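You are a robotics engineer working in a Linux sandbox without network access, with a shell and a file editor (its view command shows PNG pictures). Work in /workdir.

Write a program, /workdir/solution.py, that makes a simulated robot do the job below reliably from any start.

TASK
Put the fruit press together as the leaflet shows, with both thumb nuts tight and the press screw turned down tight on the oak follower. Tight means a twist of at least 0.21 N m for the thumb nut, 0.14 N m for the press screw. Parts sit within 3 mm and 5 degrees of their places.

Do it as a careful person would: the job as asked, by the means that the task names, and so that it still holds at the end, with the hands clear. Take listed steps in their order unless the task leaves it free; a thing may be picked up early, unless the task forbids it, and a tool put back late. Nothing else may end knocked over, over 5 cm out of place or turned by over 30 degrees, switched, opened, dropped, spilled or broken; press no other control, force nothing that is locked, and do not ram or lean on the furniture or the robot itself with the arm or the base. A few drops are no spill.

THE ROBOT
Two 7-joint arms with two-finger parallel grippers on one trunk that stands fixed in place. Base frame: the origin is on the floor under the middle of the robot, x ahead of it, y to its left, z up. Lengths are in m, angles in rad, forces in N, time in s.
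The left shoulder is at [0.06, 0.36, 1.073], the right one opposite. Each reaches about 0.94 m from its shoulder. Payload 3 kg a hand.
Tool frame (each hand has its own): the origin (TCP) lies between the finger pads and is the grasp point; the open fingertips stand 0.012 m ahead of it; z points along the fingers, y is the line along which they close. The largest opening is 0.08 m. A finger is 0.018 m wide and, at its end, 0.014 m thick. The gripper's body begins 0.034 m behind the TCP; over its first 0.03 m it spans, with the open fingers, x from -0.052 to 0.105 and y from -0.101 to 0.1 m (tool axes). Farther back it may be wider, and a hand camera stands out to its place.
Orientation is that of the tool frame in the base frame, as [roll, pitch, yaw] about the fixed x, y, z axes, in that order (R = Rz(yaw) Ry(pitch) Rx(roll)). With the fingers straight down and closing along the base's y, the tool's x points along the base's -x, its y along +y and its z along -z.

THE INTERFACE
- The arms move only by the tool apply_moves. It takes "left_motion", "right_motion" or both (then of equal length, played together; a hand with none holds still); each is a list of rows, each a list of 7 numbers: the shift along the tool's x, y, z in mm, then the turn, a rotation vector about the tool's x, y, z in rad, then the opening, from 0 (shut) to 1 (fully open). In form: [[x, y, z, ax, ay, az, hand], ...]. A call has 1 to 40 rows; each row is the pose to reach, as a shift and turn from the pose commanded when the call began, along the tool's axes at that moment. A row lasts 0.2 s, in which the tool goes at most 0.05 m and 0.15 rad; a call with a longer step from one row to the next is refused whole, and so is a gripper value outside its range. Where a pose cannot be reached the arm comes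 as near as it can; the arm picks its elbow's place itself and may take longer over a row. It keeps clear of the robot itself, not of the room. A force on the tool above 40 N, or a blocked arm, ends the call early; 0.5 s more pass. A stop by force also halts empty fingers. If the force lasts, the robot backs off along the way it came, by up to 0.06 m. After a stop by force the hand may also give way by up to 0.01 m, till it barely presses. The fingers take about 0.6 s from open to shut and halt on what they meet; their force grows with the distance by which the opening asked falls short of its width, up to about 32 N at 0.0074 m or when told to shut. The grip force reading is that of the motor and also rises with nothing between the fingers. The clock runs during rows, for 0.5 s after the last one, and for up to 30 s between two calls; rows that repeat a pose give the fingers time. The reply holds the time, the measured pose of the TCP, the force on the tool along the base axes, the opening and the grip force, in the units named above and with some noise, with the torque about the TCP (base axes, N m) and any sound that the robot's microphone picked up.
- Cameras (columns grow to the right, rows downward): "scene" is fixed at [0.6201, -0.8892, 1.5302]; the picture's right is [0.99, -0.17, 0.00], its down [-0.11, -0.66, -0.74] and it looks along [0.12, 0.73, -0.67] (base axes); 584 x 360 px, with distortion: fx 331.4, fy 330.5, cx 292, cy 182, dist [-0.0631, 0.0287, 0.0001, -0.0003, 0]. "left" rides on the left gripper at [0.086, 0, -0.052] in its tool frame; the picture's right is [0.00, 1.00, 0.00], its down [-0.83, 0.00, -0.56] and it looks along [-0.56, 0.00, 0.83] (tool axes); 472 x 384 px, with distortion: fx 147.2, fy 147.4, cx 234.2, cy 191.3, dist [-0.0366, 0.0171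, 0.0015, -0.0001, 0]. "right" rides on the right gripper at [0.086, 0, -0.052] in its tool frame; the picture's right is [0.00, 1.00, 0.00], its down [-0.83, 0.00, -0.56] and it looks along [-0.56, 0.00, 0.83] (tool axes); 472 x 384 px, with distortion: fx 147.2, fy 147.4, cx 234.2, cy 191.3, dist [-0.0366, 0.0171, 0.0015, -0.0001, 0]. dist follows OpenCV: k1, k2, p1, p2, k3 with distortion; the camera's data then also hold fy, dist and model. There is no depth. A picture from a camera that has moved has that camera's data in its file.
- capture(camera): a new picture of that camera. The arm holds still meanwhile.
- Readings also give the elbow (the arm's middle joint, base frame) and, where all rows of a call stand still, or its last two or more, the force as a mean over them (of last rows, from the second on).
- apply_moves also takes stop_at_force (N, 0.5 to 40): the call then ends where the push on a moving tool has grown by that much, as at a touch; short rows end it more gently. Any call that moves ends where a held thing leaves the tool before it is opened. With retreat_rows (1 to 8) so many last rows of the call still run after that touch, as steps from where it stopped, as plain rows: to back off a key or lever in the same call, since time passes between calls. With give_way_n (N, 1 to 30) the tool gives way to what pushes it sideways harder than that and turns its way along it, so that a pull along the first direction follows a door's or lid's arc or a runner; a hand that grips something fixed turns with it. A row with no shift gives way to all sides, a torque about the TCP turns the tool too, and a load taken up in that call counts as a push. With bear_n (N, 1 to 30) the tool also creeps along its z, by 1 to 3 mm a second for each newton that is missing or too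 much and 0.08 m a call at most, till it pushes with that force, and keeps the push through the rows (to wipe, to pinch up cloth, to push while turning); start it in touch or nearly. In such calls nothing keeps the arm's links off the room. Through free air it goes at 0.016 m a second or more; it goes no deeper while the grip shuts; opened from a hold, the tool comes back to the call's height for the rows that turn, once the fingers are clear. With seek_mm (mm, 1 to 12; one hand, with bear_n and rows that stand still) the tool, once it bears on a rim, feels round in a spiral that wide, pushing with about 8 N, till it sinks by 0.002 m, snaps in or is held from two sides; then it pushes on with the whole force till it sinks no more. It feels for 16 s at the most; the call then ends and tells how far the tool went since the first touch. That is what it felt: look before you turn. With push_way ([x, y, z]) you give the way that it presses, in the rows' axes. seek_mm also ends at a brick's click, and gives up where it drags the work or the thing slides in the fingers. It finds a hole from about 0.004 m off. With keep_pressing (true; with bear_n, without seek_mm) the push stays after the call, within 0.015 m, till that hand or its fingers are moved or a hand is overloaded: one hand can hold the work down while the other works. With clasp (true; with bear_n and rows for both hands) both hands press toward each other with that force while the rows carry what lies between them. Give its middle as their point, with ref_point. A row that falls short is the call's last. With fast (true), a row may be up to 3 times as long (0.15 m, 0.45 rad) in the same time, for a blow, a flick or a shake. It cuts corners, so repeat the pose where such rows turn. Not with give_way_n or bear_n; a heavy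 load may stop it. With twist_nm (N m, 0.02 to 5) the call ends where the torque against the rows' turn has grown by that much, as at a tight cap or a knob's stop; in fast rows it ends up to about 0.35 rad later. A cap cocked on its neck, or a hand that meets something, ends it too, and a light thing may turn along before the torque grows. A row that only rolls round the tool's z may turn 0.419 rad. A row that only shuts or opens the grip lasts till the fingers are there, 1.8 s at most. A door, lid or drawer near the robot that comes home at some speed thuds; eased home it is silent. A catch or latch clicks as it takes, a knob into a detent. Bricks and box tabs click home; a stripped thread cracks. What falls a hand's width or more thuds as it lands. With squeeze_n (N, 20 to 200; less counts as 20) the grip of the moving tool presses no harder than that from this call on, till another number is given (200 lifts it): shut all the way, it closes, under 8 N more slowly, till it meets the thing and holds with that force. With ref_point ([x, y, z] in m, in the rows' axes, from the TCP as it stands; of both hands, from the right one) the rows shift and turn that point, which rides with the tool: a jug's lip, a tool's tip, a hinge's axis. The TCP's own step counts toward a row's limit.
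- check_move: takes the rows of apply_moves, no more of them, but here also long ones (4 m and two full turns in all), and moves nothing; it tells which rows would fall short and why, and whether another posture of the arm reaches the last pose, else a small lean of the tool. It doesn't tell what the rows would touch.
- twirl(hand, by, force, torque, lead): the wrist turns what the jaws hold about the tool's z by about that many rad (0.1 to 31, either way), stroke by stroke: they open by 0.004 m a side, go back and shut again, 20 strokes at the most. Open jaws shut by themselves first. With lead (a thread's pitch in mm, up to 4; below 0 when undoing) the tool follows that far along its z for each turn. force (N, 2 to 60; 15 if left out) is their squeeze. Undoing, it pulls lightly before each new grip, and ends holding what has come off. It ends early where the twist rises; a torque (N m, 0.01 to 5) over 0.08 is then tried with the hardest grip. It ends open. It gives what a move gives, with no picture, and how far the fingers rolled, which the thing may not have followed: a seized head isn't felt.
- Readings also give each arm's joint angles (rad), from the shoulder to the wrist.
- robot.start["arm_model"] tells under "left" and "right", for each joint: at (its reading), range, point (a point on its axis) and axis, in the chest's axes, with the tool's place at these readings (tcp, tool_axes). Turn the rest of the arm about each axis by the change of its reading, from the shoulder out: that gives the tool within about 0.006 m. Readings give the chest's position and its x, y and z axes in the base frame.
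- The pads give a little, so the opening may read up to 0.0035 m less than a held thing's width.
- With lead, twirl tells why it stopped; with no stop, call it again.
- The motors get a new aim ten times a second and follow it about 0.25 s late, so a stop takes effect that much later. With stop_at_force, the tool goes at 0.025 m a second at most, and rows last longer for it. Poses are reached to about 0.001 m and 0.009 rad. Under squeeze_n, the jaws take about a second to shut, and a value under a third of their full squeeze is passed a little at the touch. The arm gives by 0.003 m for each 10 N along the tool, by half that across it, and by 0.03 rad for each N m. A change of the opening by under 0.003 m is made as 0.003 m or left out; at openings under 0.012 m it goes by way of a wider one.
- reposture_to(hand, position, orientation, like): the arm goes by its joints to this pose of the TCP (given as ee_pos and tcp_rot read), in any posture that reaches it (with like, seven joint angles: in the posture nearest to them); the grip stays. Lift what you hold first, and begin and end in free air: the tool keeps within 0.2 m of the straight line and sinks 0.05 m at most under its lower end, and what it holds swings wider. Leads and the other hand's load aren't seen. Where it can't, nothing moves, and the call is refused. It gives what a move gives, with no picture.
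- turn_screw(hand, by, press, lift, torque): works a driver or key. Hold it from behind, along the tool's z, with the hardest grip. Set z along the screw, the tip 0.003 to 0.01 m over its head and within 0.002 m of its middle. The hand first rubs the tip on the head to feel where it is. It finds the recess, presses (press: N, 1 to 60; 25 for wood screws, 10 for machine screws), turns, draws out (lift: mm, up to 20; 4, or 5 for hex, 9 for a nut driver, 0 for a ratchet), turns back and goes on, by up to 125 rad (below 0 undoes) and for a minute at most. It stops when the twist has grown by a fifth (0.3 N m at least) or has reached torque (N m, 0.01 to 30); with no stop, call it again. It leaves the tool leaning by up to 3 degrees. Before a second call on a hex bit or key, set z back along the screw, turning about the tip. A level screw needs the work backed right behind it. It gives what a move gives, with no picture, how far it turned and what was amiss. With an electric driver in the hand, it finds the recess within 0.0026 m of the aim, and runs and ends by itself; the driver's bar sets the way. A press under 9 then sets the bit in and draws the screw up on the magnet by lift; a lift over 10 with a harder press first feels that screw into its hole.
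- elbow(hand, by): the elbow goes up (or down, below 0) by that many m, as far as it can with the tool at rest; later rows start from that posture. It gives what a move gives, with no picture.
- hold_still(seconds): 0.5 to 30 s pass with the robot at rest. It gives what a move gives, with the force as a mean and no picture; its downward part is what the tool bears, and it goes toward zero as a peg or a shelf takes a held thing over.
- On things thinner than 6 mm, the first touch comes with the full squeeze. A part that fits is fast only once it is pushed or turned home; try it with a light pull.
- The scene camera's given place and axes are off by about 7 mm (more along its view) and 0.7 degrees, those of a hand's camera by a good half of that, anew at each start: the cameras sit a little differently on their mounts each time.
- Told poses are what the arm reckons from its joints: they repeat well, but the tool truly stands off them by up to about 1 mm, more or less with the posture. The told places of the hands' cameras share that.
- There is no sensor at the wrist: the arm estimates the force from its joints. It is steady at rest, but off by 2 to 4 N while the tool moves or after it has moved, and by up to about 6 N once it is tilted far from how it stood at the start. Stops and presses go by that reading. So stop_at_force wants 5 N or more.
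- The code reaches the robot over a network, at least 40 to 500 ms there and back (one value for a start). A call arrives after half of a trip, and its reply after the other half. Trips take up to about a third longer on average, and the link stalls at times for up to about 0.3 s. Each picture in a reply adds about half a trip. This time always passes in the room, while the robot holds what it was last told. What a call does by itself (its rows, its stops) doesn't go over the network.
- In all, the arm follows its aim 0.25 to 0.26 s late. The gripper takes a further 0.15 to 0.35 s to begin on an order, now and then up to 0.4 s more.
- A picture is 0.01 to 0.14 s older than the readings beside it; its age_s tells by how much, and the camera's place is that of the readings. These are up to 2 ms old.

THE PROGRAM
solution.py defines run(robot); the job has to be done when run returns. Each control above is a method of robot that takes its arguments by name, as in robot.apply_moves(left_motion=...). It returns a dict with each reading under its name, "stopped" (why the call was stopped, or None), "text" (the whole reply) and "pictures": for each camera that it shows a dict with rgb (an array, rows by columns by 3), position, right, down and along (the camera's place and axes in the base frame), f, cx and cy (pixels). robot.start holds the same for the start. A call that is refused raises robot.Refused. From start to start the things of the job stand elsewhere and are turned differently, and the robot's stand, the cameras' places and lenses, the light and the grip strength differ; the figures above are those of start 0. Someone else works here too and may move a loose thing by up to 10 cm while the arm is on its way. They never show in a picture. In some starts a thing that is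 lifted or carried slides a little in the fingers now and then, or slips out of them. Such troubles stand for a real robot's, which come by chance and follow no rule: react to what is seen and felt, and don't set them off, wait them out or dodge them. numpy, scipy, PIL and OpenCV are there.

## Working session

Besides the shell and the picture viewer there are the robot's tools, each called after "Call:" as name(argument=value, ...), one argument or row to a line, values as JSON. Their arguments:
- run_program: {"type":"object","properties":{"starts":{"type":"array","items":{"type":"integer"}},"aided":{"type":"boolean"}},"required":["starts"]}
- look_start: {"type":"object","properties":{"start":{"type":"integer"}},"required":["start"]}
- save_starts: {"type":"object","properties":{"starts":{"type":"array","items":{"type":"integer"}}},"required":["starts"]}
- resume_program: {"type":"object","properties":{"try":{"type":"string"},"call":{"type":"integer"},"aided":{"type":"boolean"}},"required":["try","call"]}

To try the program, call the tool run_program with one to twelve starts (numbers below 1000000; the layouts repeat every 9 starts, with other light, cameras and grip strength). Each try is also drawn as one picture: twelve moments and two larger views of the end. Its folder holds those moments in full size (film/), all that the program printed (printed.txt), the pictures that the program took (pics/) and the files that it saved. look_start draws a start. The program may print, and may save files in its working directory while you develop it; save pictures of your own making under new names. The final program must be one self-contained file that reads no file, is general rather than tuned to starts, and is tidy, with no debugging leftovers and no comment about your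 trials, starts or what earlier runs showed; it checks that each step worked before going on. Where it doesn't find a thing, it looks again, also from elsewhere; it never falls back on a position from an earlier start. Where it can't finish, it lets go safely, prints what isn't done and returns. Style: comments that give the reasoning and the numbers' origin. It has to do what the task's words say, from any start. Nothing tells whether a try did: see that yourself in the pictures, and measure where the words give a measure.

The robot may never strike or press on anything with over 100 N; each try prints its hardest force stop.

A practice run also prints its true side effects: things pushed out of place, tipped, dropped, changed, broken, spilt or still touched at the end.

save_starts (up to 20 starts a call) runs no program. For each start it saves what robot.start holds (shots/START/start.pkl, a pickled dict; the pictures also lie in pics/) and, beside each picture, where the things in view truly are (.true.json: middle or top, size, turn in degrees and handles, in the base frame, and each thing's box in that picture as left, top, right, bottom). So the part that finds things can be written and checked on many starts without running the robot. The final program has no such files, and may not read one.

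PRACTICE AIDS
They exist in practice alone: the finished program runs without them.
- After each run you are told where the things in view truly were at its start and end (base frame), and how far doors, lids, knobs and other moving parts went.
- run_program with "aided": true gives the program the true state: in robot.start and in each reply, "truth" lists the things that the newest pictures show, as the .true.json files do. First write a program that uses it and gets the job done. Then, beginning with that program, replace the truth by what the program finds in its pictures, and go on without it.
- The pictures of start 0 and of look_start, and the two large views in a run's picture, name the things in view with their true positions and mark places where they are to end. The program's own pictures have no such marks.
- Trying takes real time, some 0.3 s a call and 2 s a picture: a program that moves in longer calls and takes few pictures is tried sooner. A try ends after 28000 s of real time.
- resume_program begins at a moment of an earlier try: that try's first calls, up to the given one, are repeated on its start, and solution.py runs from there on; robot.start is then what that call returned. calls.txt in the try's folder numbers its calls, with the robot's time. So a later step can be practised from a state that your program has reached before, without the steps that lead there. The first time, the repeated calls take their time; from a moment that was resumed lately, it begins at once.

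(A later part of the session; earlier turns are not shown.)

```bash
cd /workdir; cat src/e_bench.py
```

```text
# ----------------------------------------------------------------------------------------------
# The bench and what stands on it
# ----------------------------------------------------------------------------------------------

# Where parts wait in their holders: name of the part and its pose on the holder.
BERTHS = {'rack': [('stave', frame((*slot, RACK_FLOOR))) for slot in RACK_SLOTS],
          'stand': [('sleeve', frame((x, 0, STAND_TOP))) for x in STAND_PEGS] + [('press screw', frame((STAND_SCREW, 0, 0)))]}
SHAPES = {'base': BASE, 'rack': RACK, 'stand': STAND, **{name: kind.shape for name, kind in KINDS.items()}}
ON_BENCH = ['rack', 'rack', 'stand', 'hoop', 'drain disc', 'follower', 'crossbar', 'thumb nut', 'thumb nut']
# How far a search has to turn each of them to meet all its looks.
TURNS = {'base': TURN / 2, 'rack': TURN / 4, 'stand': TURN / 2, 'crossbar': TURN / 4, 'stave': TURN / 4, 'press screw': TURN / 12}


class Bench:
    """All that is known of the work place."""

    def __init__(self):
        self.height = 0.74  # a usual bench; only the first search relies on it
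        self.things = []
        self.front = None  # a pose on the front edge, with x pointing across the bench
        self.ends = None  # how far along that edge the bench has been seen

    def named(self, name):
        return [thing for thing in self.things if thing.name == name]

    @property
    def base(self):
        return self.named('base')[0]

    def loose(self, name):
        return [thing for thing in self.named(name) if thing not in self.base.riders]

    def seated(self, name):
        return [thing for thing in self.base.riders if thing.name == name]

    def lacks(self, name):
        return len(self.named(name)) < len(KINDS[name].seats)

    def holder_of(self, part):
        return next((thing for thing in self.things if part in thing.riders), None)

    def apart_from(self, thing):
        return [other for other in self.things if other is not thing.original and other not in thing.riders]

    def add(self, thing, holder=None):
        self.things.append(thing)
        if holder:
            holder.riders.append(thing)
        return thing

    def remove(self, thing):
        for rider in list(thing.riders):
            self.remove(rider)
        if self.holder_of(thing):
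            self.holder_of(thing).riders.remove(thing)
        self.things.remove(thing)

    def set_height(self, height):
        for thing in self.things:
            thing.pose = shifted(thing.pose, (height - self.height) * UP)
        self.height = height

    def points(self):
        return np.vstack([thing.skin for thing in self.things] + [[[0, 0, self.height]]])

    def gap_under(self, shape, pose):
        return (shape.corners @ pose[2, :3]).min() + pose[2, 3] - self.height

    def find(self, name, views, middle, half):
        """Looks for one more thing of this name that stands on the bench; a holder may be full or empty."""
        thing = Thing(name, SHAPES[name], frame(self.height * UP))
        full = [Thing(part, SHAPES[part], thing.pose @ berth) for part, berth in BERTHS.get(name, [])]
        for thing.riders in [full, []] if full else [[]]:
            pose, mark = search(views, thing.laden(), self.things, middle, half, TURNS.get(name, 0))
            if mark > FOUND:
                self.take_stock(self.add(Thing(name, thing.shape, pose)), views)
                return True
        return False

    def take_stock(self, holder, views):
        """Sees which berths of a holder are taken."""
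        for part, berth in BERTHS.get(holder.name, []):
            self.add(Thing(part, SHAPES[part], holder.pose @ berth), holder)
        for rider in list(holder.riders):
            if self.turn_in_berth(rider, views) < STILL_THERE:
                self.remove(rider)

    def turn_in_berth(self, part, views):
        """Scores a part in its berth. Only the screw is free to turn there, and is turned as the pictures show."""
        pose, mark = match(views, part, self.things, 0.002, TURN / 12 * (part.shape is SCREW), 0.001)
        part.pose = shifted(pose, part.place - pose[:3, 3])
        return mark

    def follow(self, thing, views):
        """Looks for a thing and its riders within the 0.1 m by which someone may move it."""
        whole, others, turn = thing.laden(), self.apart_from(thing), TURNS.get(thing.name, 0)
        stayed = settle(views, whole, others, 0.008, min(turn, 0.1))
        went = search(views, whole, others, whole.skin.mean(0), (0.13, 0.13), turn)
        pose, mark = went if went[1] > max(FOUND, stayed[1] + 0.03) else stayed
        if mark > STILL_THERE:
            thing.move_to(pose)
        return mark > STILL_THERE

    def refresh(self, views, place):
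        """Brings up to date what stands round a place, so that it is not taken for a missing part."""
        for thing in self.things:
            if not self.holder_of(thing) and length((thing.place - place)[:2]) < 0.25:
                if score(views, thing.laden(), self.apart_from(thing)) < FOUND:
                    self.follow(thing, views)
        for name in BERTHS:
            if len(self.named(name)) < ON_BENCH.count(name):
                self.find(name, views, place, (0.2, 0.2))

    def vacancies(self, name):
        """The empty berths and seats for a kind of part: holder and pose."""
        spots = [(holder, holder.pose @ berth) for holder in self.things
                 for part, berth in BERTHS.get(holder.name, []) if part == name]
        spots += [(self.base, seat) for seat in self.base.pose @ KINDS[name].seats]
        return [(holder, pose) for holder, pose in spots
                if all(length((rider.place - pose[:3, 3])[:2]) > 0.01 for rider in holder.riders if rider.name == name)]

    def hunt(self, name, views, middle, half, *hints):
        """Looks for a part that may have fallen in any way; returns the likeliest and its worth."""
        part, relief = Thing(name, SHAPES[name], np.eye(4)), Relief(self.height, self.things)
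        clues = [Clues(view, part.shape, self.things, self.top_in(view)) for view in views]

        def worth(twin):
            """The score, less for floating, for sinking in and, the wider the part, for having turned over."""
            skin = twin.skin
            sunk = -min(thing.shape.gap(carry(inverse(thing.pose), skin), -0.002) for thing in self.things) - 0.002
            turned = np.ptp(part.shape.skin[:, 0]) ** 2 * (righted(twin).tilt > TURN / 3)
            return (score(views, twin, self.things) - 10 * max(0, relief.clearance(skin) - 0.001) - 40 * turned
                    - 50 * max(0, self.height - 0.001 - skin[:, 2].min()) - 30 * min(sunk, 0.005))

        standing, _ = search(views, part.at(frame(self.height * UP)), self.things, middle, (half, half), TURNS.get(name, 0))
        rough = [*hints, part.at(standing), *guess(clues, part, relief, middle, half)[:8]]
        best = max((sharpen(views, twin, self.things) for twin in rough), key=worth)
        floors = {self.height, max(self.height, relief.tops[relief.cells(best.middle)] - 1e-5)}
        laid = sorted((twin for floor in floors for twin in lay_out(views, best, self.things, floor)), key=worth)[-3:]
        best = max((sharpen(views, twin, self.things) for twin in [best, *laid]), key=worth)
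        # A pose with all six freedoms always fits a little better, and is the less likely.
        found = [(best, worth(best) - 0.05), (laid[-1], worth(laid[-1]))]
        for _, pose in self.vacancies(name):
            if length((pose[:3, 3] - middle)[:2]) < half:
                twin = part.at(pose)
                found.append((twin, self.turn_in_berth(twin, views)))
        return max(found, key=lambda hit: hit[1])

    def adopt(self, part):
        """Adds a part that was hunted down: to its holder if it has fallen into a berth or onto a seat."""
        part, kind = righted(part), KINDS[part.name]
        if part.name not in TURNS:
            # A round part is told with its y level, so that a grip across it can be level too.
            part.pose = part.pose @ frame(yaw=bearing(part.pose[2]))
        for holder, pose in self.vacancies(part.name):
            off = part.place - pose[:3, 3]
            if part.tilt < 0.1 and length(off[:2]) < 0.003 and abs(off[2]) < (kind.guided if kind.lead else 0.003):
                return self.add(Thing(part.name, part.shape, shifted(part.pose, off * (-1, -1, 0))), holder)
        return self.add(Thing(part.name, part.shape, part.pose))

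    def top_in(self, view):
        """Which pixels of a picture look at the bench's grey top."""
        pixels = np.dstack(np.meshgrid(np.arange(view.size[0]), np.arange(view.size[1])))
        rays = np.insert((pixels - view.centre) / view.focal, 2, 1, 2) @ view.pose[:3, :3].T
        spots = view.pose[:3, 3] + rays * (self.height - view.pose[2, 3]) / np.minimum(rays[..., 2:], -1e-3)
        return (abs(self.depth(spots) - 0.2) < 0.17) & (self.ends[0] < spots[..., 1]) & (spots[..., 1] < self.ends[1])

    def find_front(self, views):
        """The bench's front edge: its wooden trim is 0.025 m wide, and behind that the grey begins."""
        xs, ys = np.arange(0.4, 0.9, 0.004), self.base.place[1] + span(0.65, 0.025)
        grid = np.dstack([*np.meshgrid(xs, ys), np.full((len(ys), len(xs)), self.height)])
        grey = np.zeros(grid.shape[:2], bool)
        for view in views:
            pixels, inside = view.pixels(carry(inverse(view.pose), grid))
            grey |= inside & (lookup(view.colours[GREY], pixels) > 0.5)
        runs = grey[:, :-2] & grey[:, 1:-1] & grey[:, 2:]
        slope, start = siegelslopes(xs[runs.argmax(1)][runs.any(1)], ys[runs.any(1)])
        self.front = frame((start - 0.025, 0, self.height), -np.arctan(slope))
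        self.ends = ys[runs.any(1) & (abs(xs[runs.argmax(1)] - start - slope * ys) < 0.02)][[0, -1]]

    def depth(self, points):
        """How far points lie behind the front edge."""
        return carry(inverse(self.front), points)[..., 0]

    def free_places(self, part, shoulder):
        """Places to which a part can be moved as it lies, each with the poses that fit there; the roomy and
        near ones first. They keep to the bench's first 0.33 m: farther back stand the leaflet and whatever else."""
        others = cKDTree(np.vstack([thing.skin[:, :2] for thing in self.apart_from(part)]))
        grid = product(np.arange(0.08, 0.3, 0.03), np.arange(self.ends[0] + 0.1, self.ends[1] - 0.1, 0.03), [0])
        places, middle = carry(self.front, list(grid)), part.middle
        merit = np.minimum(others.query(places[:, :2])[0], 0.1) - 0.2 * length(places - shoulder)
        for place in places[np.argsort(-merit)]:
            twins = [part.at(frame(place * (1, 1, 0), yaw) @ shifted(part.pose, middle * (-1, -1, 0))) for yaw in ANY_YAW]
            poses = [twin.pose for twin in twins if abs(self.depth(twin.skin) - 0.175).max() < 0.155
                     and others.query(twin.skin[::3, :2])[0].min() > 0.025]
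            if poses:
                yield place, poses


# ----------------------------------------------------------------------------------------------
# Choosing grips
# ----------------------------------------------------------------------------------------------

LEAST_ROOM = 0.003  # between the hand's body and anything else; the fingers make do with half of it


class Site:
    """Rates the poses of one hand at a spot to which it comes straight down."""

    def __init__(self, arm, bench, place, rise, part=None, opening=None):
        self.arm, self.bench, self.rise = arm, bench, rise
        self.body_points = self.swept(bench.points(), place, 0.3)
        self.fingers = finger_shape(opening) if part else None
        if part:
            self.finger_points = self.swept(np.vstack([thing.skin for thing in bench.apart_from(part)]), place, 0.15)

    def swept(self, points, place, radius):
        """What the hand passes on its way down is in its way as if it reached down to the bench."""
        points = points[length((points - place)[:, :2]) < radius]
        points = np.vstack([points - drop * UP for drop in np.arange(0, 0.13, 0.02)])
        points = points[points[:, 2] > self.bench.height + 0.005]
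        return points[np.unique(np.round(points / (0.003, 0.003, 0.005)), axis=0, return_index=True)[1]]

    def rate(self, pose):
        """Up to 1 for room round the hand, up to 0.5 for reach to spare, less for a wound wrist; -inf if unfit."""
        room = min(0.02, self.bench.gap_under(BODY, pose))
        if room < LEAST_ROOM or (self.fingers and self.bench.gap_under(self.fingers, pose) < 0.0012):
            return -np.inf
        stance = self.arm.stance_for(pose)
        twist = abs(stance[3] - self.arm.easy_yaw(stance))
        slack = min(self.arm.slack(pose), self.arm.slack(shifted(pose, self.rise * UP)))
        if slack < 0 or twist > 2.5:
            return -np.inf
        room = BODY.gap(carry(inverse(pose), self.body_points), room)
        room = KNUCKLES[self.arm.side].gap(carry(inverse(self.arm.knuckle(pose)), self.body_points), room)
        if self.fingers:
            room = min(room, 2 * self.fingers.gap(carry(inverse(pose), self.finger_points), 0.01))
        return 1.3 - 0.006 / room + min(slack, 0.025) / 0.05 - 0.03 * twist ** 2 if room > LEAST_ROOM else -np.inf


def fingertip_poses(arm, spot, leans, yaws):
    """Poses that set the shut fingertips on a spot, with the fingers pointing away from the shoulder."""
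    return [frame(spot + 0.009 * np.sin(lean) * UP, arm.azimuth(spot)) @ frame(turn=(0, -lean, 0))
            @ frame(FINGERTIP * UP, yaw) @ FINGERS_DOWN for lean in leans for yaw in yaws]


def best_of(options, rate):
    marks = [rate(option) for option in options]
    return options[int(np.argmax(marks))], max(marks)


@dataclass
class Plan:
    """An arm takes a part with a grip, and brings it to a goal."""

    mark: float = -np.inf
    arm: Arm = None
    part: Thing = None
    grip: np.ndarray = None
    width: float = 0.0
    opening: float = 0.0
    goal: np.ndarray = None

    def __bool__(self):
        return bool(np.isfinite(self.mark))


def plan_seat(arm, bench, part, seat):
    """The best grip with which this arm can take a part and lower it onto a seat.

    The part is symmetric, so only the hand's lean and offset have to be the same at both ends;
    the plan's goal is the seat, turned as it suits the hand there.
    """
    kind = KINDS[part.name]
    source = Site(arm, bench, part.middle, 0.05, part, kind.opening)
    target = Site(arm, bench, seat[:3, 3], kind.entry - kind.last + 0.018)
    best = Plan()
    for lean in sorted(span(0.9, 0.075), key=abs):
        # No grip rates over 3, so the search ends when the lean alone costs more than is to be won.
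        if best.mark > 3 - 1.5 * abs(lean):
            break
        for offset in kind.offsets:
            grips = [grip_at(kind.floor, yaw, lean, offset) for yaw in kind.yaws]
            first, first_mark = best_of(grips, lambda grip: source.rate(part.pose @ grip) - slant(part.pose @ grip))
            if np.isfinite(first_mark):
                second, second_mark = best_of(grips, lambda grip: target.rate(shifted(seat, kind.last * UP) @ grip))
                mark = first_mark + second_mark - 1.5 * abs(lean)
                if mark > best.mark:
                    best = Plan(mark, arm, part, first, kind.width, kind.opening, seat @ second @ inverse(first))
    return best


def slant(pose):
    """What it costs that the fingers do not close level; beyond 30 degrees they cannot come from above."""
    return abs(pose[2, 1]) if abs(pose[2, 1]) < 0.5 and pose[2, 2] < -0.45 else np.inf


def pinches(arm, bench, part):
    """All the ways in which this arm can take a part as it lies, as plans without a goal."""
    kind = KINDS[part.name]
    for floor, width, yaws in (kind.floor, kind.width, kind.yaws), *kind.pinches:
        opening = width + kind.opening - kind.width
        site = Site(arm, bench, part.middle, 0.05, part, opening)
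        for yaw, lean, offset in product(yaws, span(TURN / 2, 0.1), kind.offsets):
            pose = part.pose @ grip_at(floor, yaw, lean, offset)
            # On a low part the pads' corners have to do, so the hand may stay up to 0.01 m higher.
            for lift in np.arange(0, 0.011, 0.002) if np.isfinite(slant(pose)) else []:
                mark = site.rate(shifted(pose, lift * UP)) - slant(pose) - 40 * lift
                if np.isfinite(mark):
                    yield Plan(mark, arm, part, inverse(part.pose) @ shifted(pose, lift * UP), width, opening)
                    break


def lies(bench, plan):
    """The ways in which a part held so can be laid on the bench, the more upright the better."""
    part, across = plan.part, plan.grip[:3, 1]
    for down in part.shape.rests[(abs(part.shape.rests @ across) < 0.15) & (part.shape.rests @ plan.grip[:3, 2] > 0.3)]:
        down = unit(down - across * (down @ across))
        tilt = righted(part.resting(down, 0)).tilt
        # A part lower than 0.035 m may be let go a little askew, and rocks into place.
        for skew in span(0.2, 0.1) if np.ptp(part.shape.corners @ down) < 0.035 else [0]:
            pose = part.resting(Rotation.from_rotvec(skew * across).apply(down), bench.height).pose
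            room = min(0.02, bench.gap_under(BODY, pose @ plan.grip))
            if room > LEAST_ROOM and (KINDS[part.name].stands or tilt > 1):
                steep = -(pose @ plan.grip)[2, 2] - (part.pose @ plan.grip)[2, 2]
                yield replace(plan, mark=plan.mark - 0.006 / room - 4 * tilt - 2 * abs(skew) + 3 * steep, goal=pose)


def landings(bench, plan):
    """The plan, with its goal moved to free places of the bench at which the hand has room too."""
    part = plan.part.at(plan.goal)
    for place, poses in islice(bench.free_places(part, plan.arm.shoulder), 0, 40, 4):
        site = Site(plan.arm, bench, place, 0.05, part, plan.opening)
        plans = [replace(plan, mark=site.rate(pose @ plan.grip), goal=pose) for pose in poses]
        yield from sorted(filter(None, plans), key=lambda landing: -landing.mark)[::2]
```

```bash
cd /workdir; sed -n 1,260p src/f_job.py
```

```text
# ----------------------------------------------------------------------------------------------
# The job
# ----------------------------------------------------------------------------------------------

# Where a part is tried, one after the other, if it comes down on a rim: the pictures are good to about 1 mm.
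TRIES = np.vstack([np.zeros((2, 3))] + [circle(0.0009 * ring, count=6 * ring) for ring in (1, 2, 3)])
SEATED = 0.0022  # a touch is good to about 1 mm, and the task allows 3 mm
ATTEMPTS = 15  # at one step; standing a fallen part up can take several


class Job:
    def __init__(self, robot):
        self.arms = [Arm(robot, 'left'), Arm(robot, 'right')]
        self.bench = Bench()
        self.busy = None  # the arm that is over the bench; the other one is parked
        self.plan = Plan()  # by which the last part was taken
        self.trail = []  # the places at which that part has been
        self.dice = np.random.default_rng(0)  # so that a second attempt is not the same as the first
        self.steps = [('find the parts and draw the base within reach of both hands', self.prepare)]
        for name, kind in KINDS.items():
            count = len(kind.seats)
            for verb, step in [('put in', self.install)] + [('tighten', self.tighten)] * (kind.lead > 0):
                self.steps += [(f'{verb} {name} {k + 1} of {count}', partial(step, name, k)) for k in range(count)]

    def work(self):
        """Takes the steps in the leaflet's order, each till it tells that it is done."""
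        while self.steps:
            task, step = self.steps[0]
            for _ in range(ATTEMPTS):
                try:
                    if step():
                        break
                except Mishap as mishap:
                    print(f'{task}: {mishap}')
            else:
                raise Trouble(f'{ATTEMPTS} attempts have failed')
            self.steps.pop(0)

    # Getting about

    def nearest_first(self, place):
        return sorted(self.arms, key=lambda arm: arm.distance(place))

    def travel(self, arm, goal, opening=None):
        if self.busy not in (arm, None):
            self.park(self.busy)
        self.busy = arm
        return self.cross(arm, goal, opening)

    def park(self, arm):
        self.cross(arm, np.r_[0.5, 0.5 * arm.sign, self.bench.height + 0.31, 0, 0, 0])

    def cross(self, arm, goal, opening=None):
        """Straight up, over all that stands near the way with 0.025 m to spare, and straight down.

        The fingers take a new opening only when they are up. Tells whether the arm got there.
        """
        solid = np.vstack([BODY.corners, FINGERTIP * UP] + ([arm.load.skin] if arm.load else []))
        points, start, level = self.bench.points(), arm.aim, 0.0
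        for stance in [start, *between(start, goal, 0.04)]:
            top = points[length((points - stance[:3])[:, :2]) < 0.18, 2].max(initial=self.bench.height)
            level = max(level, top + 0.025 + stance[2] - carry(tool_pose(stance), solid)[:, 2].min())

        def way(*corners):
            return [arm.within_reach(stance) for a, b in zip(corners, corners[1:]) if length(b - a)
                    for stance in between(a, b, 0.036)]

        climb, drop = max(0, level - start[2]), max(0, level - goal[2])
        upward = way(start, raised(start, min(climb, 0.012)), raised(start, climb))
        onward = way(raised(start, climb), raised(goal, drop), goal)[:-1]
        if opening not in (None, arm.opening):
            if upward:
                arm.go(*upward, step=0.048)
            upward, arm.opening = [], opening
        return arm.go(*upward, *onward, goal, step=0.048)

    def look_round(self, place, height):
        """Pictures of a place from three sides, with the hand at a height over the bench or as little higher as it must."""
        arm, views = self.nearest_first(place)[0], []
        relief = Relief(self.bench.height, self.bench.things, 0.03)
        solid = np.vstack([BODY.skin, finger_shape(FULL_OPENING).skin])
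        for turn in 1.4, -0.2, -1.8:
            yaw = arm.easy_yaw(place) + arm.sign * turn
            stance = np.r_[(place - 0.02 * heading(yaw))[:2], self.bench.height + height, yaw, 0, 0]
            while relief.clearance(carry(tool_pose(arm.within_reach(stance)), solid)) < 0.02:
                stance = raised(stance, 0.01)
            self.travel(arm, arm.within_reach(stance), FULL_OPENING)
            views.append(arm.look())
        return views

    # Making ready

    def prepare(self):
        self.bench = bench = Bench()
        overviews = []
        for arm in self.arms:
            arm.opening = FULL_OPENING
            arm.go(raised(arm.aim, max(0, bench.height + 0.25 - arm.aim[2])),
                   np.r_[0.62, 0.36 * arm.sign, bench.height + 0.31, 0, 0, 0])
            overviews.append(arm.look())
        self.park(self.arms[1])
        # The base is looked for wherever both hands could get at it.
        shared = np.array([0.76, 0, bench.height])
        closer = (view for y in (0.15, -0.15) for view in self.look_round(shared + (0, y, 0), 0.27))
        if not any(bench.find('base', [view], shared, (0.22, 0.35)) for view in chain(overviews, closer)):
            raise Mishap('the base is not to be seen')
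        bench.find_front(overviews)
        sights = {}
        for arm in self.arms:
            sights[arm] = self.sight_base(arm)
            self.travel(arm, np.r_[0.76, bench.base.place[1] + 0.38 * arm.sign, bench.height + 0.26, 0, 0, 0])
            overviews.append(arm.look())
        arm = self.nearest_first(bench.base.place)[0]
        self.touch_well(arm)
        for views in sights.values():
            self.calibrate(views, 0)
        for name in ON_BENCH:
            bench.find(name, overviews, carry(bench.front, (0.19, bench.base.place[1], 0)), (0.24, 0.6))
        self.draw_base(arm)
        return True

    def sight_base(self, arm):
        """Four pictures of the base, with the hand turned and leant, show how its camera sits."""
        base, views = self.bench.base, []
        ahead = arm.azimuth(base.place)
        for turn, lean, back in (1.2, 0.3, 0.03), (0, 0, 0.07), (-1.4, 0, 0.06), (0, -0.25, 0.1):
            place = base.place - back * heading(ahead) + 0.255 * UP
            self.travel(arm, arm.within_reach(np.r_[place, ahead + arm.sign * turn, lean * heading(ahead)[:2]]))
            views.append(arm.look())
        base.pose = match(views, base, [], 0.02, 0.1)[0]
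        self.calibrate(views, 0.01)
        if min(score([view], base, []) for view in views) < 1.4 * FOUND:
            arm.eye.correction = np.eye(4)
            raise Mishap('the pictures of the base do not agree')
        return views

    def calibrate(self, views, height_spread):
        """The spreads of the camera are those that the task gives for a hand camera."""
        base = self.bench.base
        base.pose = fit(views, base, [], (0.01, 0.01, height_spread, 0, 0, 0.05),
                        eye_spread=(0.005, 0.005, 0.007, 0.008, 0.008, 0.008), reaches=(8, 6, 4, 3, 2, 1.5, 1.5))
        self.bench.height = base.place[2]

    def touch_well(self, arm):
        """Pictures give the height to 2 mm, a touch of the well's floor to a fraction of that."""
        base = self.bench.base
        yaw = np.arctan(base.pose[1, 0] / base.pose[0, 0])
        floor = np.r_[base.place + (-0.03, 0, WELL_FLOOR + FINGERTIP), yaw, 0, 0]
        self.travel(arm, raised(floor, 0.035), 0.0)
        if not arm.feel(raised(floor, -0.008), floor[2], floor[2] - 0.005) or abs(arm.pose[2, 3] - floor[2]) > 0.006:
            raise Mishap('the floor of the base is not where the pictures show it')
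        self.bench.set_height(self.bench.height + arm.pose[2, 3] - floor[2])
        arm.go(np.r_[floor[:2], arm.pose[2, 3] + 0.005, floor[3:]])

    def draw_base(self, arm):
        """With the fingers in the well, slides the base till each hand can stand upright over its axis.

        That is so within 0.77 m of the shoulder. The feet, 0.084 m long either way, stay on the bench.
        """
        bench, base = self.bench, self.bench.base
        others = cKDTree(np.vstack([thing.skin for thing in bench.apart_from(base)] + [np.zeros(3)]))

        def worth(shift):
            room = min(others.query(base.skin[::3] + share * shift, distance_upper_bound=0.02)[0].min() for share in (0.3, 0.6, 1))
            if shift.any() and (bench.depth(base.place + shift) < 0.095 or room < 0.008):
                return -np.inf
            return -max(0.72, *(each.distance(base.place + shift) for each in self.arms)) - 0.1 * length(shift)

        shift, _ = best_of([np.array([-x, x * slant, 0]) for x in np.arange(0, 0.2, 0.01) for slant in (0, -0.15, 0.15)], worth)
        if shift.any():
            # The fingers meet the wall 0.046 m from the axis, and under the 30 N of the pull they lag by 0.01 m.
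            start = np.r_[(base.place + 0.036 * unit(shift))[:2], arm.aim[2:]]
            end = start + np.r_[shift + 0.02 * unit(shift), 0, 0, 0]
            arm.go(start)
            arm.play(between(start, end, 0.0018))
            arm.go(arm.aim - np.r_[0.03 * unit(shift), 0, 0, 0], step=0.01)
            base.pose = shifted(base.pose, np.r_[(arm.aim - start)[:2], 0] + 0.01 * unit(shift))
        arm.go(raised(arm.aim, 0.1))
        arm.set_fingers(FULL_OPENING)
        if not bench.follow(base, [arm.look()]):
            raise Mishap('the base is not to be seen after the pull')

    # Finding a part and a way to take it

    def seek(self, name):
        """Looks for the missing parts of a kind: first where the last one has been, then along the bench."""
        bench = self.bench
        sweep = [carry(bench.front, (0.18, bench.base.place[1] + y, 0)) for y in (0, 0.25, 0.5, -0.25, -0.5)]
        for place in self.trail + sweep:
            views = self.look_round(place, 0.24)
            bench.refresh(views, place)
            while bench.lacks(name):
                part, worth = bench.hunt(name, views, place, 0.2)
                if worth > STILL_THERE:
                    # From close by, the part is confirmed and shows which way up it is.
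                    height = part.skin[:, 2].max() - bench.height + 0.04 + 0.3 * np.ptp(part.skin, axis=0).max()
                    part, worth = bench.hunt(name, self.look_round(part.middle, height), part.middle, 0.02, part)
                if worth < FOUND:
                    break
                part = bench.adopt(part)
                if part in bench.base.riders:
                    self.press_home(part)
            else:
                return

    def choose(self, part):
        """The plan that brings a part to a free seat: to the one that suits it best as against the
        part that lies farthest from it, which is likely the other arm's."""
        bench = self.bench

        def plan_for(part, seat):
            return next(filter(None, (plan_seat(arm, bench, part, seat) for arm in self.nearest_first(part.place))), Plan())

        rival = max([part, *bench.loose(part.name)], key=lambda other: length(other.place - part.place))
        plans = filter(None, (plan_for(part, seat) for holder, seat in bench.vacancies(part.name) if holder is bench.base))
        if self.nearest_first(rival.place) == self.nearest_first(part.place):
            # The tightest seat is best filled while its neighbours are empty.
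            return min(plans, key=lambda plan: plan.mark, default=Plan())
        return max(plans, key=lambda plan: plan.mark - max(-3, plan_for(rival, plan.goal).mark), default=Plan())

    def plan_move(self, part, moves=2):
        """The plan that stands a part up or lays it elsewhere, so that one grip brings it to its seat
        after so many moves at the most."""
        bench = self.bench
        plans = [laid for arm in self.arms for plan in pinches(arm, bench, part) for laid in lies(bench, plan)]
        plans.sort(key=lambda plan: self.dice.normal(-plan.mark, 0.15))
        for plan in plans[:2] + plans[2:30:7]:
            for landing in islice(landings(bench, plan), 8):
                laid = righted(part.at(landing.goal))
                if self.choose(laid) or (moves > 1 and laid.tilt > 1 and self.plan_move(laid, moves - 1)):
                    return landing
        return Plan()

    def plan_clearing(self, part):
        """The plan that takes a seated stave out again, when another has fallen between them."""
        bench = self.bench
        if part.name != 'stave' or length((part.middle - bench.base.place)[:2]) > ROD_SPAN:
            return Plan()
        nearest = sorted(bench.seated('stave'), key=lambda stave: length(stave.middle - part.middle))
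        return next(filter(None, map(self.plan_move, nearest)), Plan())

    # Handling a part

    def check_place(self, arm, part):
        """Looks whether a part, or the holder that it stands in, is still where it was."""
        bench, views, middle = self.bench, [arm.look()], part.middle
        thing = bench.holder_of(part) or part
        if thing is bench.base:
            self.check_base(views, part.place)
        elif not bench.follow(thing, views):
            bench.remove(thing)
            raise Mishap(f'the {thing.name} is no longer where it was')
        if length(part.middle - middle) > 0.012:
            raise Mishap(f'the {thing.name} has been moved')
        if thing is not part:
            bench.turn_in_berth(part, views)

    def drag(self, part):
```

```bash
cd /workdir; sed -n 261,500p src/f_job.py
```

```text
        """Draws a part 0.04 m nearer, or else into the open, with the shut fingers on its near edge:
        their rubber grips better than the bench."""
        bench, arm, skin = self.bench, self.nearest_first(part.place)[0], part.skin
        ahead = arm.azimuth(part.place)
        edge = skin[skin @ heading(ahead) < (skin @ heading(ahead)).min() + 0.022]
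        spot = np.r_[edge[:, :2].mean(0), edge[:, 2].max()]
        site = Site(arm, bench, spot, 0.05, part, 0.0)
        others = cKDTree(np.vstack([thing.skin for thing in bench.apart_from(part)]))
        poses = fingertip_poses(arm, spot, np.arange(0, 0.8, 0.05), ANY_YAW[::3])

        def room(shift):
            return min(others.query(skin + shift)[0].min(), bench.depth(part.middle + shift) - 0.03, 0.008)

        for shift in sorted(-0.04 * heading(ahead + np.array(sorted(span(3, 0.5), key=abs))), key=room, reverse=True):
            pose, mark = best_of(poses, lambda pose: site.rate(pose) + site.rate(shifted(pose, shift)) - 3 * slant(pose))
            if np.isfinite(mark):
                stance = arm.stance_for(pose)
                self.trail = [part.middle]
                self.travel(arm, raised(stance, 0.04), 0.0)
                self.check_place(arm, part)
                bench.remove(part)
                arm.feel(raised(stance, -0.003), stance[2])
                arm.rub(shift)
                arm.go(raised(arm.aim, 0.05))
                return
        raise Trouble(f'the {part.name} is out of reach')

    def take(self, plan):
        """Looks at a part from just above, grips it and checks the grip."""
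        arm, part = plan.arm, plan.part
        self.plan, self.trail = plan, [part.middle]
        pose = part.pose @ plan.grip
        # The hand comes down between the planes of its pads, from where the fingertips clear the part.
        way = UP - pose[:3, 1] * pose[2, 1]
        clear = np.r_[way / way[2] * (part.skin[:, 2].max() + FINGERTIP + 0.005 - pose[2, 3]), 0, 0, 0]
        if not self.travel(arm, raised(arm.stance_for(pose) + clear, 0.02), plan.opening):
            raise Mishap(f'the arm does not get to the {part.name}')
        self.check_place(arm, part)
        stance = stance_of(part.pose @ plan.grip, arm.aim[3]) - arm.drift
        arm.go(stance + clear)
        self.bench.remove(part)
        if not arm.feel(stance, force=10) or arm.pose[2, 3] < stance[2] + 0.003:
            arm.set_fingers(0.0)
        if abs(arm.width - plan.width) > 0.004:
            arm.set_fingers(plan.opening)
            arm.go(raised(stance + clear, 0.02))
            raise Mishap(f'the fingers did not close on the {part.name}')
        arm.load, arm.load_width = part.at(inverse(plan.grip)), arm.width

    def let_go(self, arm):
        arm.load = None
        arm.set_fingers(self.plan.opening)

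    def set_down(self, arm, pose):
        """Puts the part in hand down on the bench, and leaves it to be looked at anew."""
        part = arm.load.at(pose)
        self.trail.insert(0, part.middle)
        self.travel(arm, raised(arm.stance_for(pose @ inverse(arm.load.pose)), 0.045))
        self.measure_load(arm, [arm.look()])
        stance = stance_of(pose @ inverse(arm.load.pose), arm.aim[3]) - arm.drift
        arm.go(raised(stance, 0.04))
        arm.feel(raised(stance, -0.004), stance[2])
        self.let_go(arm)
        arm.go(raised(arm.aim, max(0, part.skin[:, 2].max() - arm.aim[2]) + 0.035))

    def put_back(self):
        if self.plan and self.plan.arm.load:
            self.set_down(self.plan.arm, self.plan.part.pose)

    def measure_load(self, arm, views):
        """Sees how the part sits in the fingers: about 1 mm to either side, and lower if it has slid."""
        held, pads, others = arm.load.at(arm.pose @ arm.load.pose), arm.pose @ frame(0.006 * UP), self.bench.things
        poses = variants(held.pose, frame(yaw=bearing(pads[:3, 1])),
                         [0], span(0.003, 0.0005), np.arange(0, -0.014, -0.0005), [0], [0], [0])
        shifts = poses[:, :3, 3] - held.place
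        marks = scores(views, [view.visible(held, others) for view in views], poses) - (length(shifts[:, :2]) / 0.007) ** 2
        # The picture's own error reaches 2.5 mm, and a rounded edge may show anywhere on its rounding.
        if -shifts[marks.argmax(), 2] > 0.0026 + held.shape.bevel:
            held = held.at(poses[marks.argmax()])
        arm.load.pose = inverse(arm.pose) @ fit(views, held, others, (0.0007, 0.0003, 0.0003, 0.003, 0.005, 0.003), pads)

    def check_base(self, views, place, *held):
        """Brings the base's pose up to date, most exactly at one place."""
        bench, base = self.bench, self.bench.base
        whole, others = base.laden(), [*bench.apart_from(base), *held]
        pose = fit(views, whole, others, (0.0015, 0.0015, 0, 0, 0, 0.002), frame(place), reaches=(4, 3, 2, 1.5))
        if score(views, whole.at(pose), others) > STILL_THERE:
            base.move_to(pose)
        elif not bench.follow(base, views):
            raise Mishap('the base is not to be seen')

    # Putting a part in

    def lower(self, arm, seat):
        """Brings the part in hand over its seat and lets it down till the other parts guide it."""
        kind, base = KINDS[arm.load.name], self.bench.base

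        def stance(height, aside=0):
            return arm.stance_for(shifted(base.pose @ seat, height * UP + aside) @ inverse(arm.load.pose))

        def height():
            return (arm.pose @ arm.load.pose - base.pose @ seat)[2, 3]

        self.trail.append((base.pose @ seat)[:3, 3])
        self.travel(arm, stance(kind.entry + 0.018))
        tries = list(TRIES)
        while tries:
            if not tries[0].any():
                # As part and base are measured in one picture, the camera's and the arm's errors drop out.
                views = [arm.look()]
                if height() > kind.entry + 0.012:
                    self.measure_load(arm, views)
                held = arm.load.at(arm.pose @ arm.load.pose)
                self.check_base(views, held.place, held)
            drift = arm.drift
            start = min(height(), kind.entry + 0.006)
            # A stave halts once more over its socket, for a picture from close by.
            goal = kind.mouth + 0.006 if start > kind.mouth + 0.03 else kind.last - 0.003
            arm.go(stance(start, tries[0]) - drift)
            touched = arm.feel(stance(goal, tries[0]) - drift, *(stance(level)[2] for level in (kind.entry, kind.mouth, kind.last)))
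            if height() < kind.guided:
                return height()
            if touched or goal < kind.mouth:
                arm.go(raised(arm.aim, max(kind.mouth - height(), 0) + 0.006))
                tries.pop(0)
        raise Mishap(f'the {arm.load.name} does not go in')

    def touch(self, spot, rise):
        """Presses the shut fingers down toward a spot with 20 N; returns how far above it they are held up."""
        for arm in self.nearest_first(spot):
            site = Site(arm, self.bench, spot, rise)
            pose, mark = best_of(fingertip_poses(arm, spot, (0, 0.1, 0.2, 0.3), ANY_YAW), lambda pose: site.rate(pose) - 30 * pose[2, 2])
            if np.isfinite(mark):
                stance = arm.stance_for(pose)
                self.travel(arm, raised(stance, rise), 0.0)
                arm.feel(raised(stance, -0.012), *stance[2] + np.arange(-0.012, rise, 0.01), force=20)
                return arm.pose[2, 3] - stance[2]
        raise Trouble('the press is out of reach')

    def press_home(self, part):
        """Presses a part without a thread onto its seat, round and round its pressing spots, till it is felt there."""
        kind, heights = KINDS[part.name], []
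        if kind.lead or not len(kind.tops):
            return
        for spot in list(carry(part.pose, kind.tops)) * len(kind.tops):
            heights.append(self.touch(spot, min(kind.guided, 0.015) + 0.006))
            if len(heights) >= len(kind.tops) and np.abs(heights[-len(kind.tops):]).max() < SEATED:
                return
        self.bench.remove(part)
        self.trail.insert(0, part.middle)
        raise Mishap(f'the {part.name} is not on its seat')

    def put_in(self, plan):
        bench, name, kind = self.bench, plan.part.name, KINDS[plan.part.name]
        seat = inverse(bench.base.pose) @ plan.goal
        self.take(plan)
        height = self.lower(plan.arm, seat)
        self.let_go(plan.arm)
        pose = shifted(bench.base.pose @ seat, kind.last * UP if kind.lead else 0 * UP)
        part = bench.add(Thing(name, kind.shape, pose), bench.base)
        if abs(height) > SEATED:
            self.press_home(part)
        self.trail = []

    def install(self, name, index):
        """Puts one more part of a kind on the base, or makes a move toward that; tells whether it is on."""
        bench = self.bench
        self.put_back()
        if bench.lacks(name) and (self.trail or not bench.loose(name)):
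            self.seek(name)
        if len(bench.seated(name)) > index:
            return True
        # Fallen parts come first, as they may lie on others. The holders are emptied from the left.
        parts = sorted(bench.loose(name), key=lambda part: (1, -part.place[1]) if bench.holder_of(part)
                       else (0, length(part.middle - bench.base.place)))
        if not parts:
            raise Trouble(f'no {name} is to be seen')
        for part in parts:
            if plan := self.choose(part):
                self.put_in(plan)
                break
            if plan := self.plan_move(part) or self.plan_clearing(part):
                self.take(plan)
                self.set_down(plan.arm, plan.goal)
                break
        else:
            self.drag(parts[0])
        return len(bench.seated(name)) > index

    def tighten(self, name, index):
        """Screws a part down till the twist stops the fingers, tries it once more, and feels that it is on its seat."""
        bench, kind, part = self.bench, KINDS[name], self.bench.seated(name)[index]
        arm = self.nearest_first(part.place)[0]
        site = Site(arm, bench, part.place, 0.03)
        grip, mark = best_of([grip_at(kind.floor, yaw, 0, 0) for yaw in kind.yaws], lambda grip: site.rate(part.pose @ grip))
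        if not np.isfinite(mark):
            raise Trouble(f'no hand can stand upright over the {name}')
        rest = part.place[2] - bench.height - kind.seats[0][2, 3]  # of the way down to its seat
        self.travel(arm, raised(arm.stance_for(part.pose @ grip), 0.035), kind.opening)
        self.check_base([arm.look()], part.place)
        # The fingertips keep 2 mm more from the bar than from the bench, as the tool may outrun the thread.
        stance = raised(stance_of(part.pose @ grip, arm.aim[3]), 0.002)
        arm.go(raised(stance, 0.027) - arm.drift)
        arm.feel(stance - arm.drift, force=10)
        # Either thread has six turns at most. The wrist only estimates the torque, so it is asked for more
        # than the task's. The hand creeps by up to 0.5 mm a stroke, so it is set back after every four.
        for angle in range(11, 80, 11):
            if arm.twirl(11, kind.torque + 0.1, kind.lead):
                break
            arm.go(raised(np.r_[stance[:3], arm.aim[3], 0, 0], -min(rest, kind.lead / 1000 * angle / TURN)))
        # The check asks no more than a weak grip can hold. The fingers end a little wider than what they turned.
        tight = arm.twirl(1, kind.torque + 0.04, kind.lead) and arm.width > kind.width
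        height = self.touch(carry(part.pose, kind.tops[0]) - rest * UP, kind.last + 0.008)
        part.pose = shifted(part.pose, (max(height, 0) - rest) * UP)
        if not tight or abs(height) > SEATED:
            raise Mishap(f'the {name} is not tight on its seat')
        return True

    def clear_away(self):
        self.put_back()
        for arm in self.arms:
            self.park(arm)


def run(robot):
    job = Job(robot)
    for stage in job.work, job.clear_away:
        try:
            stage()
        except (Mishap, Trouble, robot.Refused) as trouble:
            print(f'Stopped: {trouble}.')
    if job.steps:
        print('Not done: ' + '; '.join(task for task, _ in job.steps) + '.')
```

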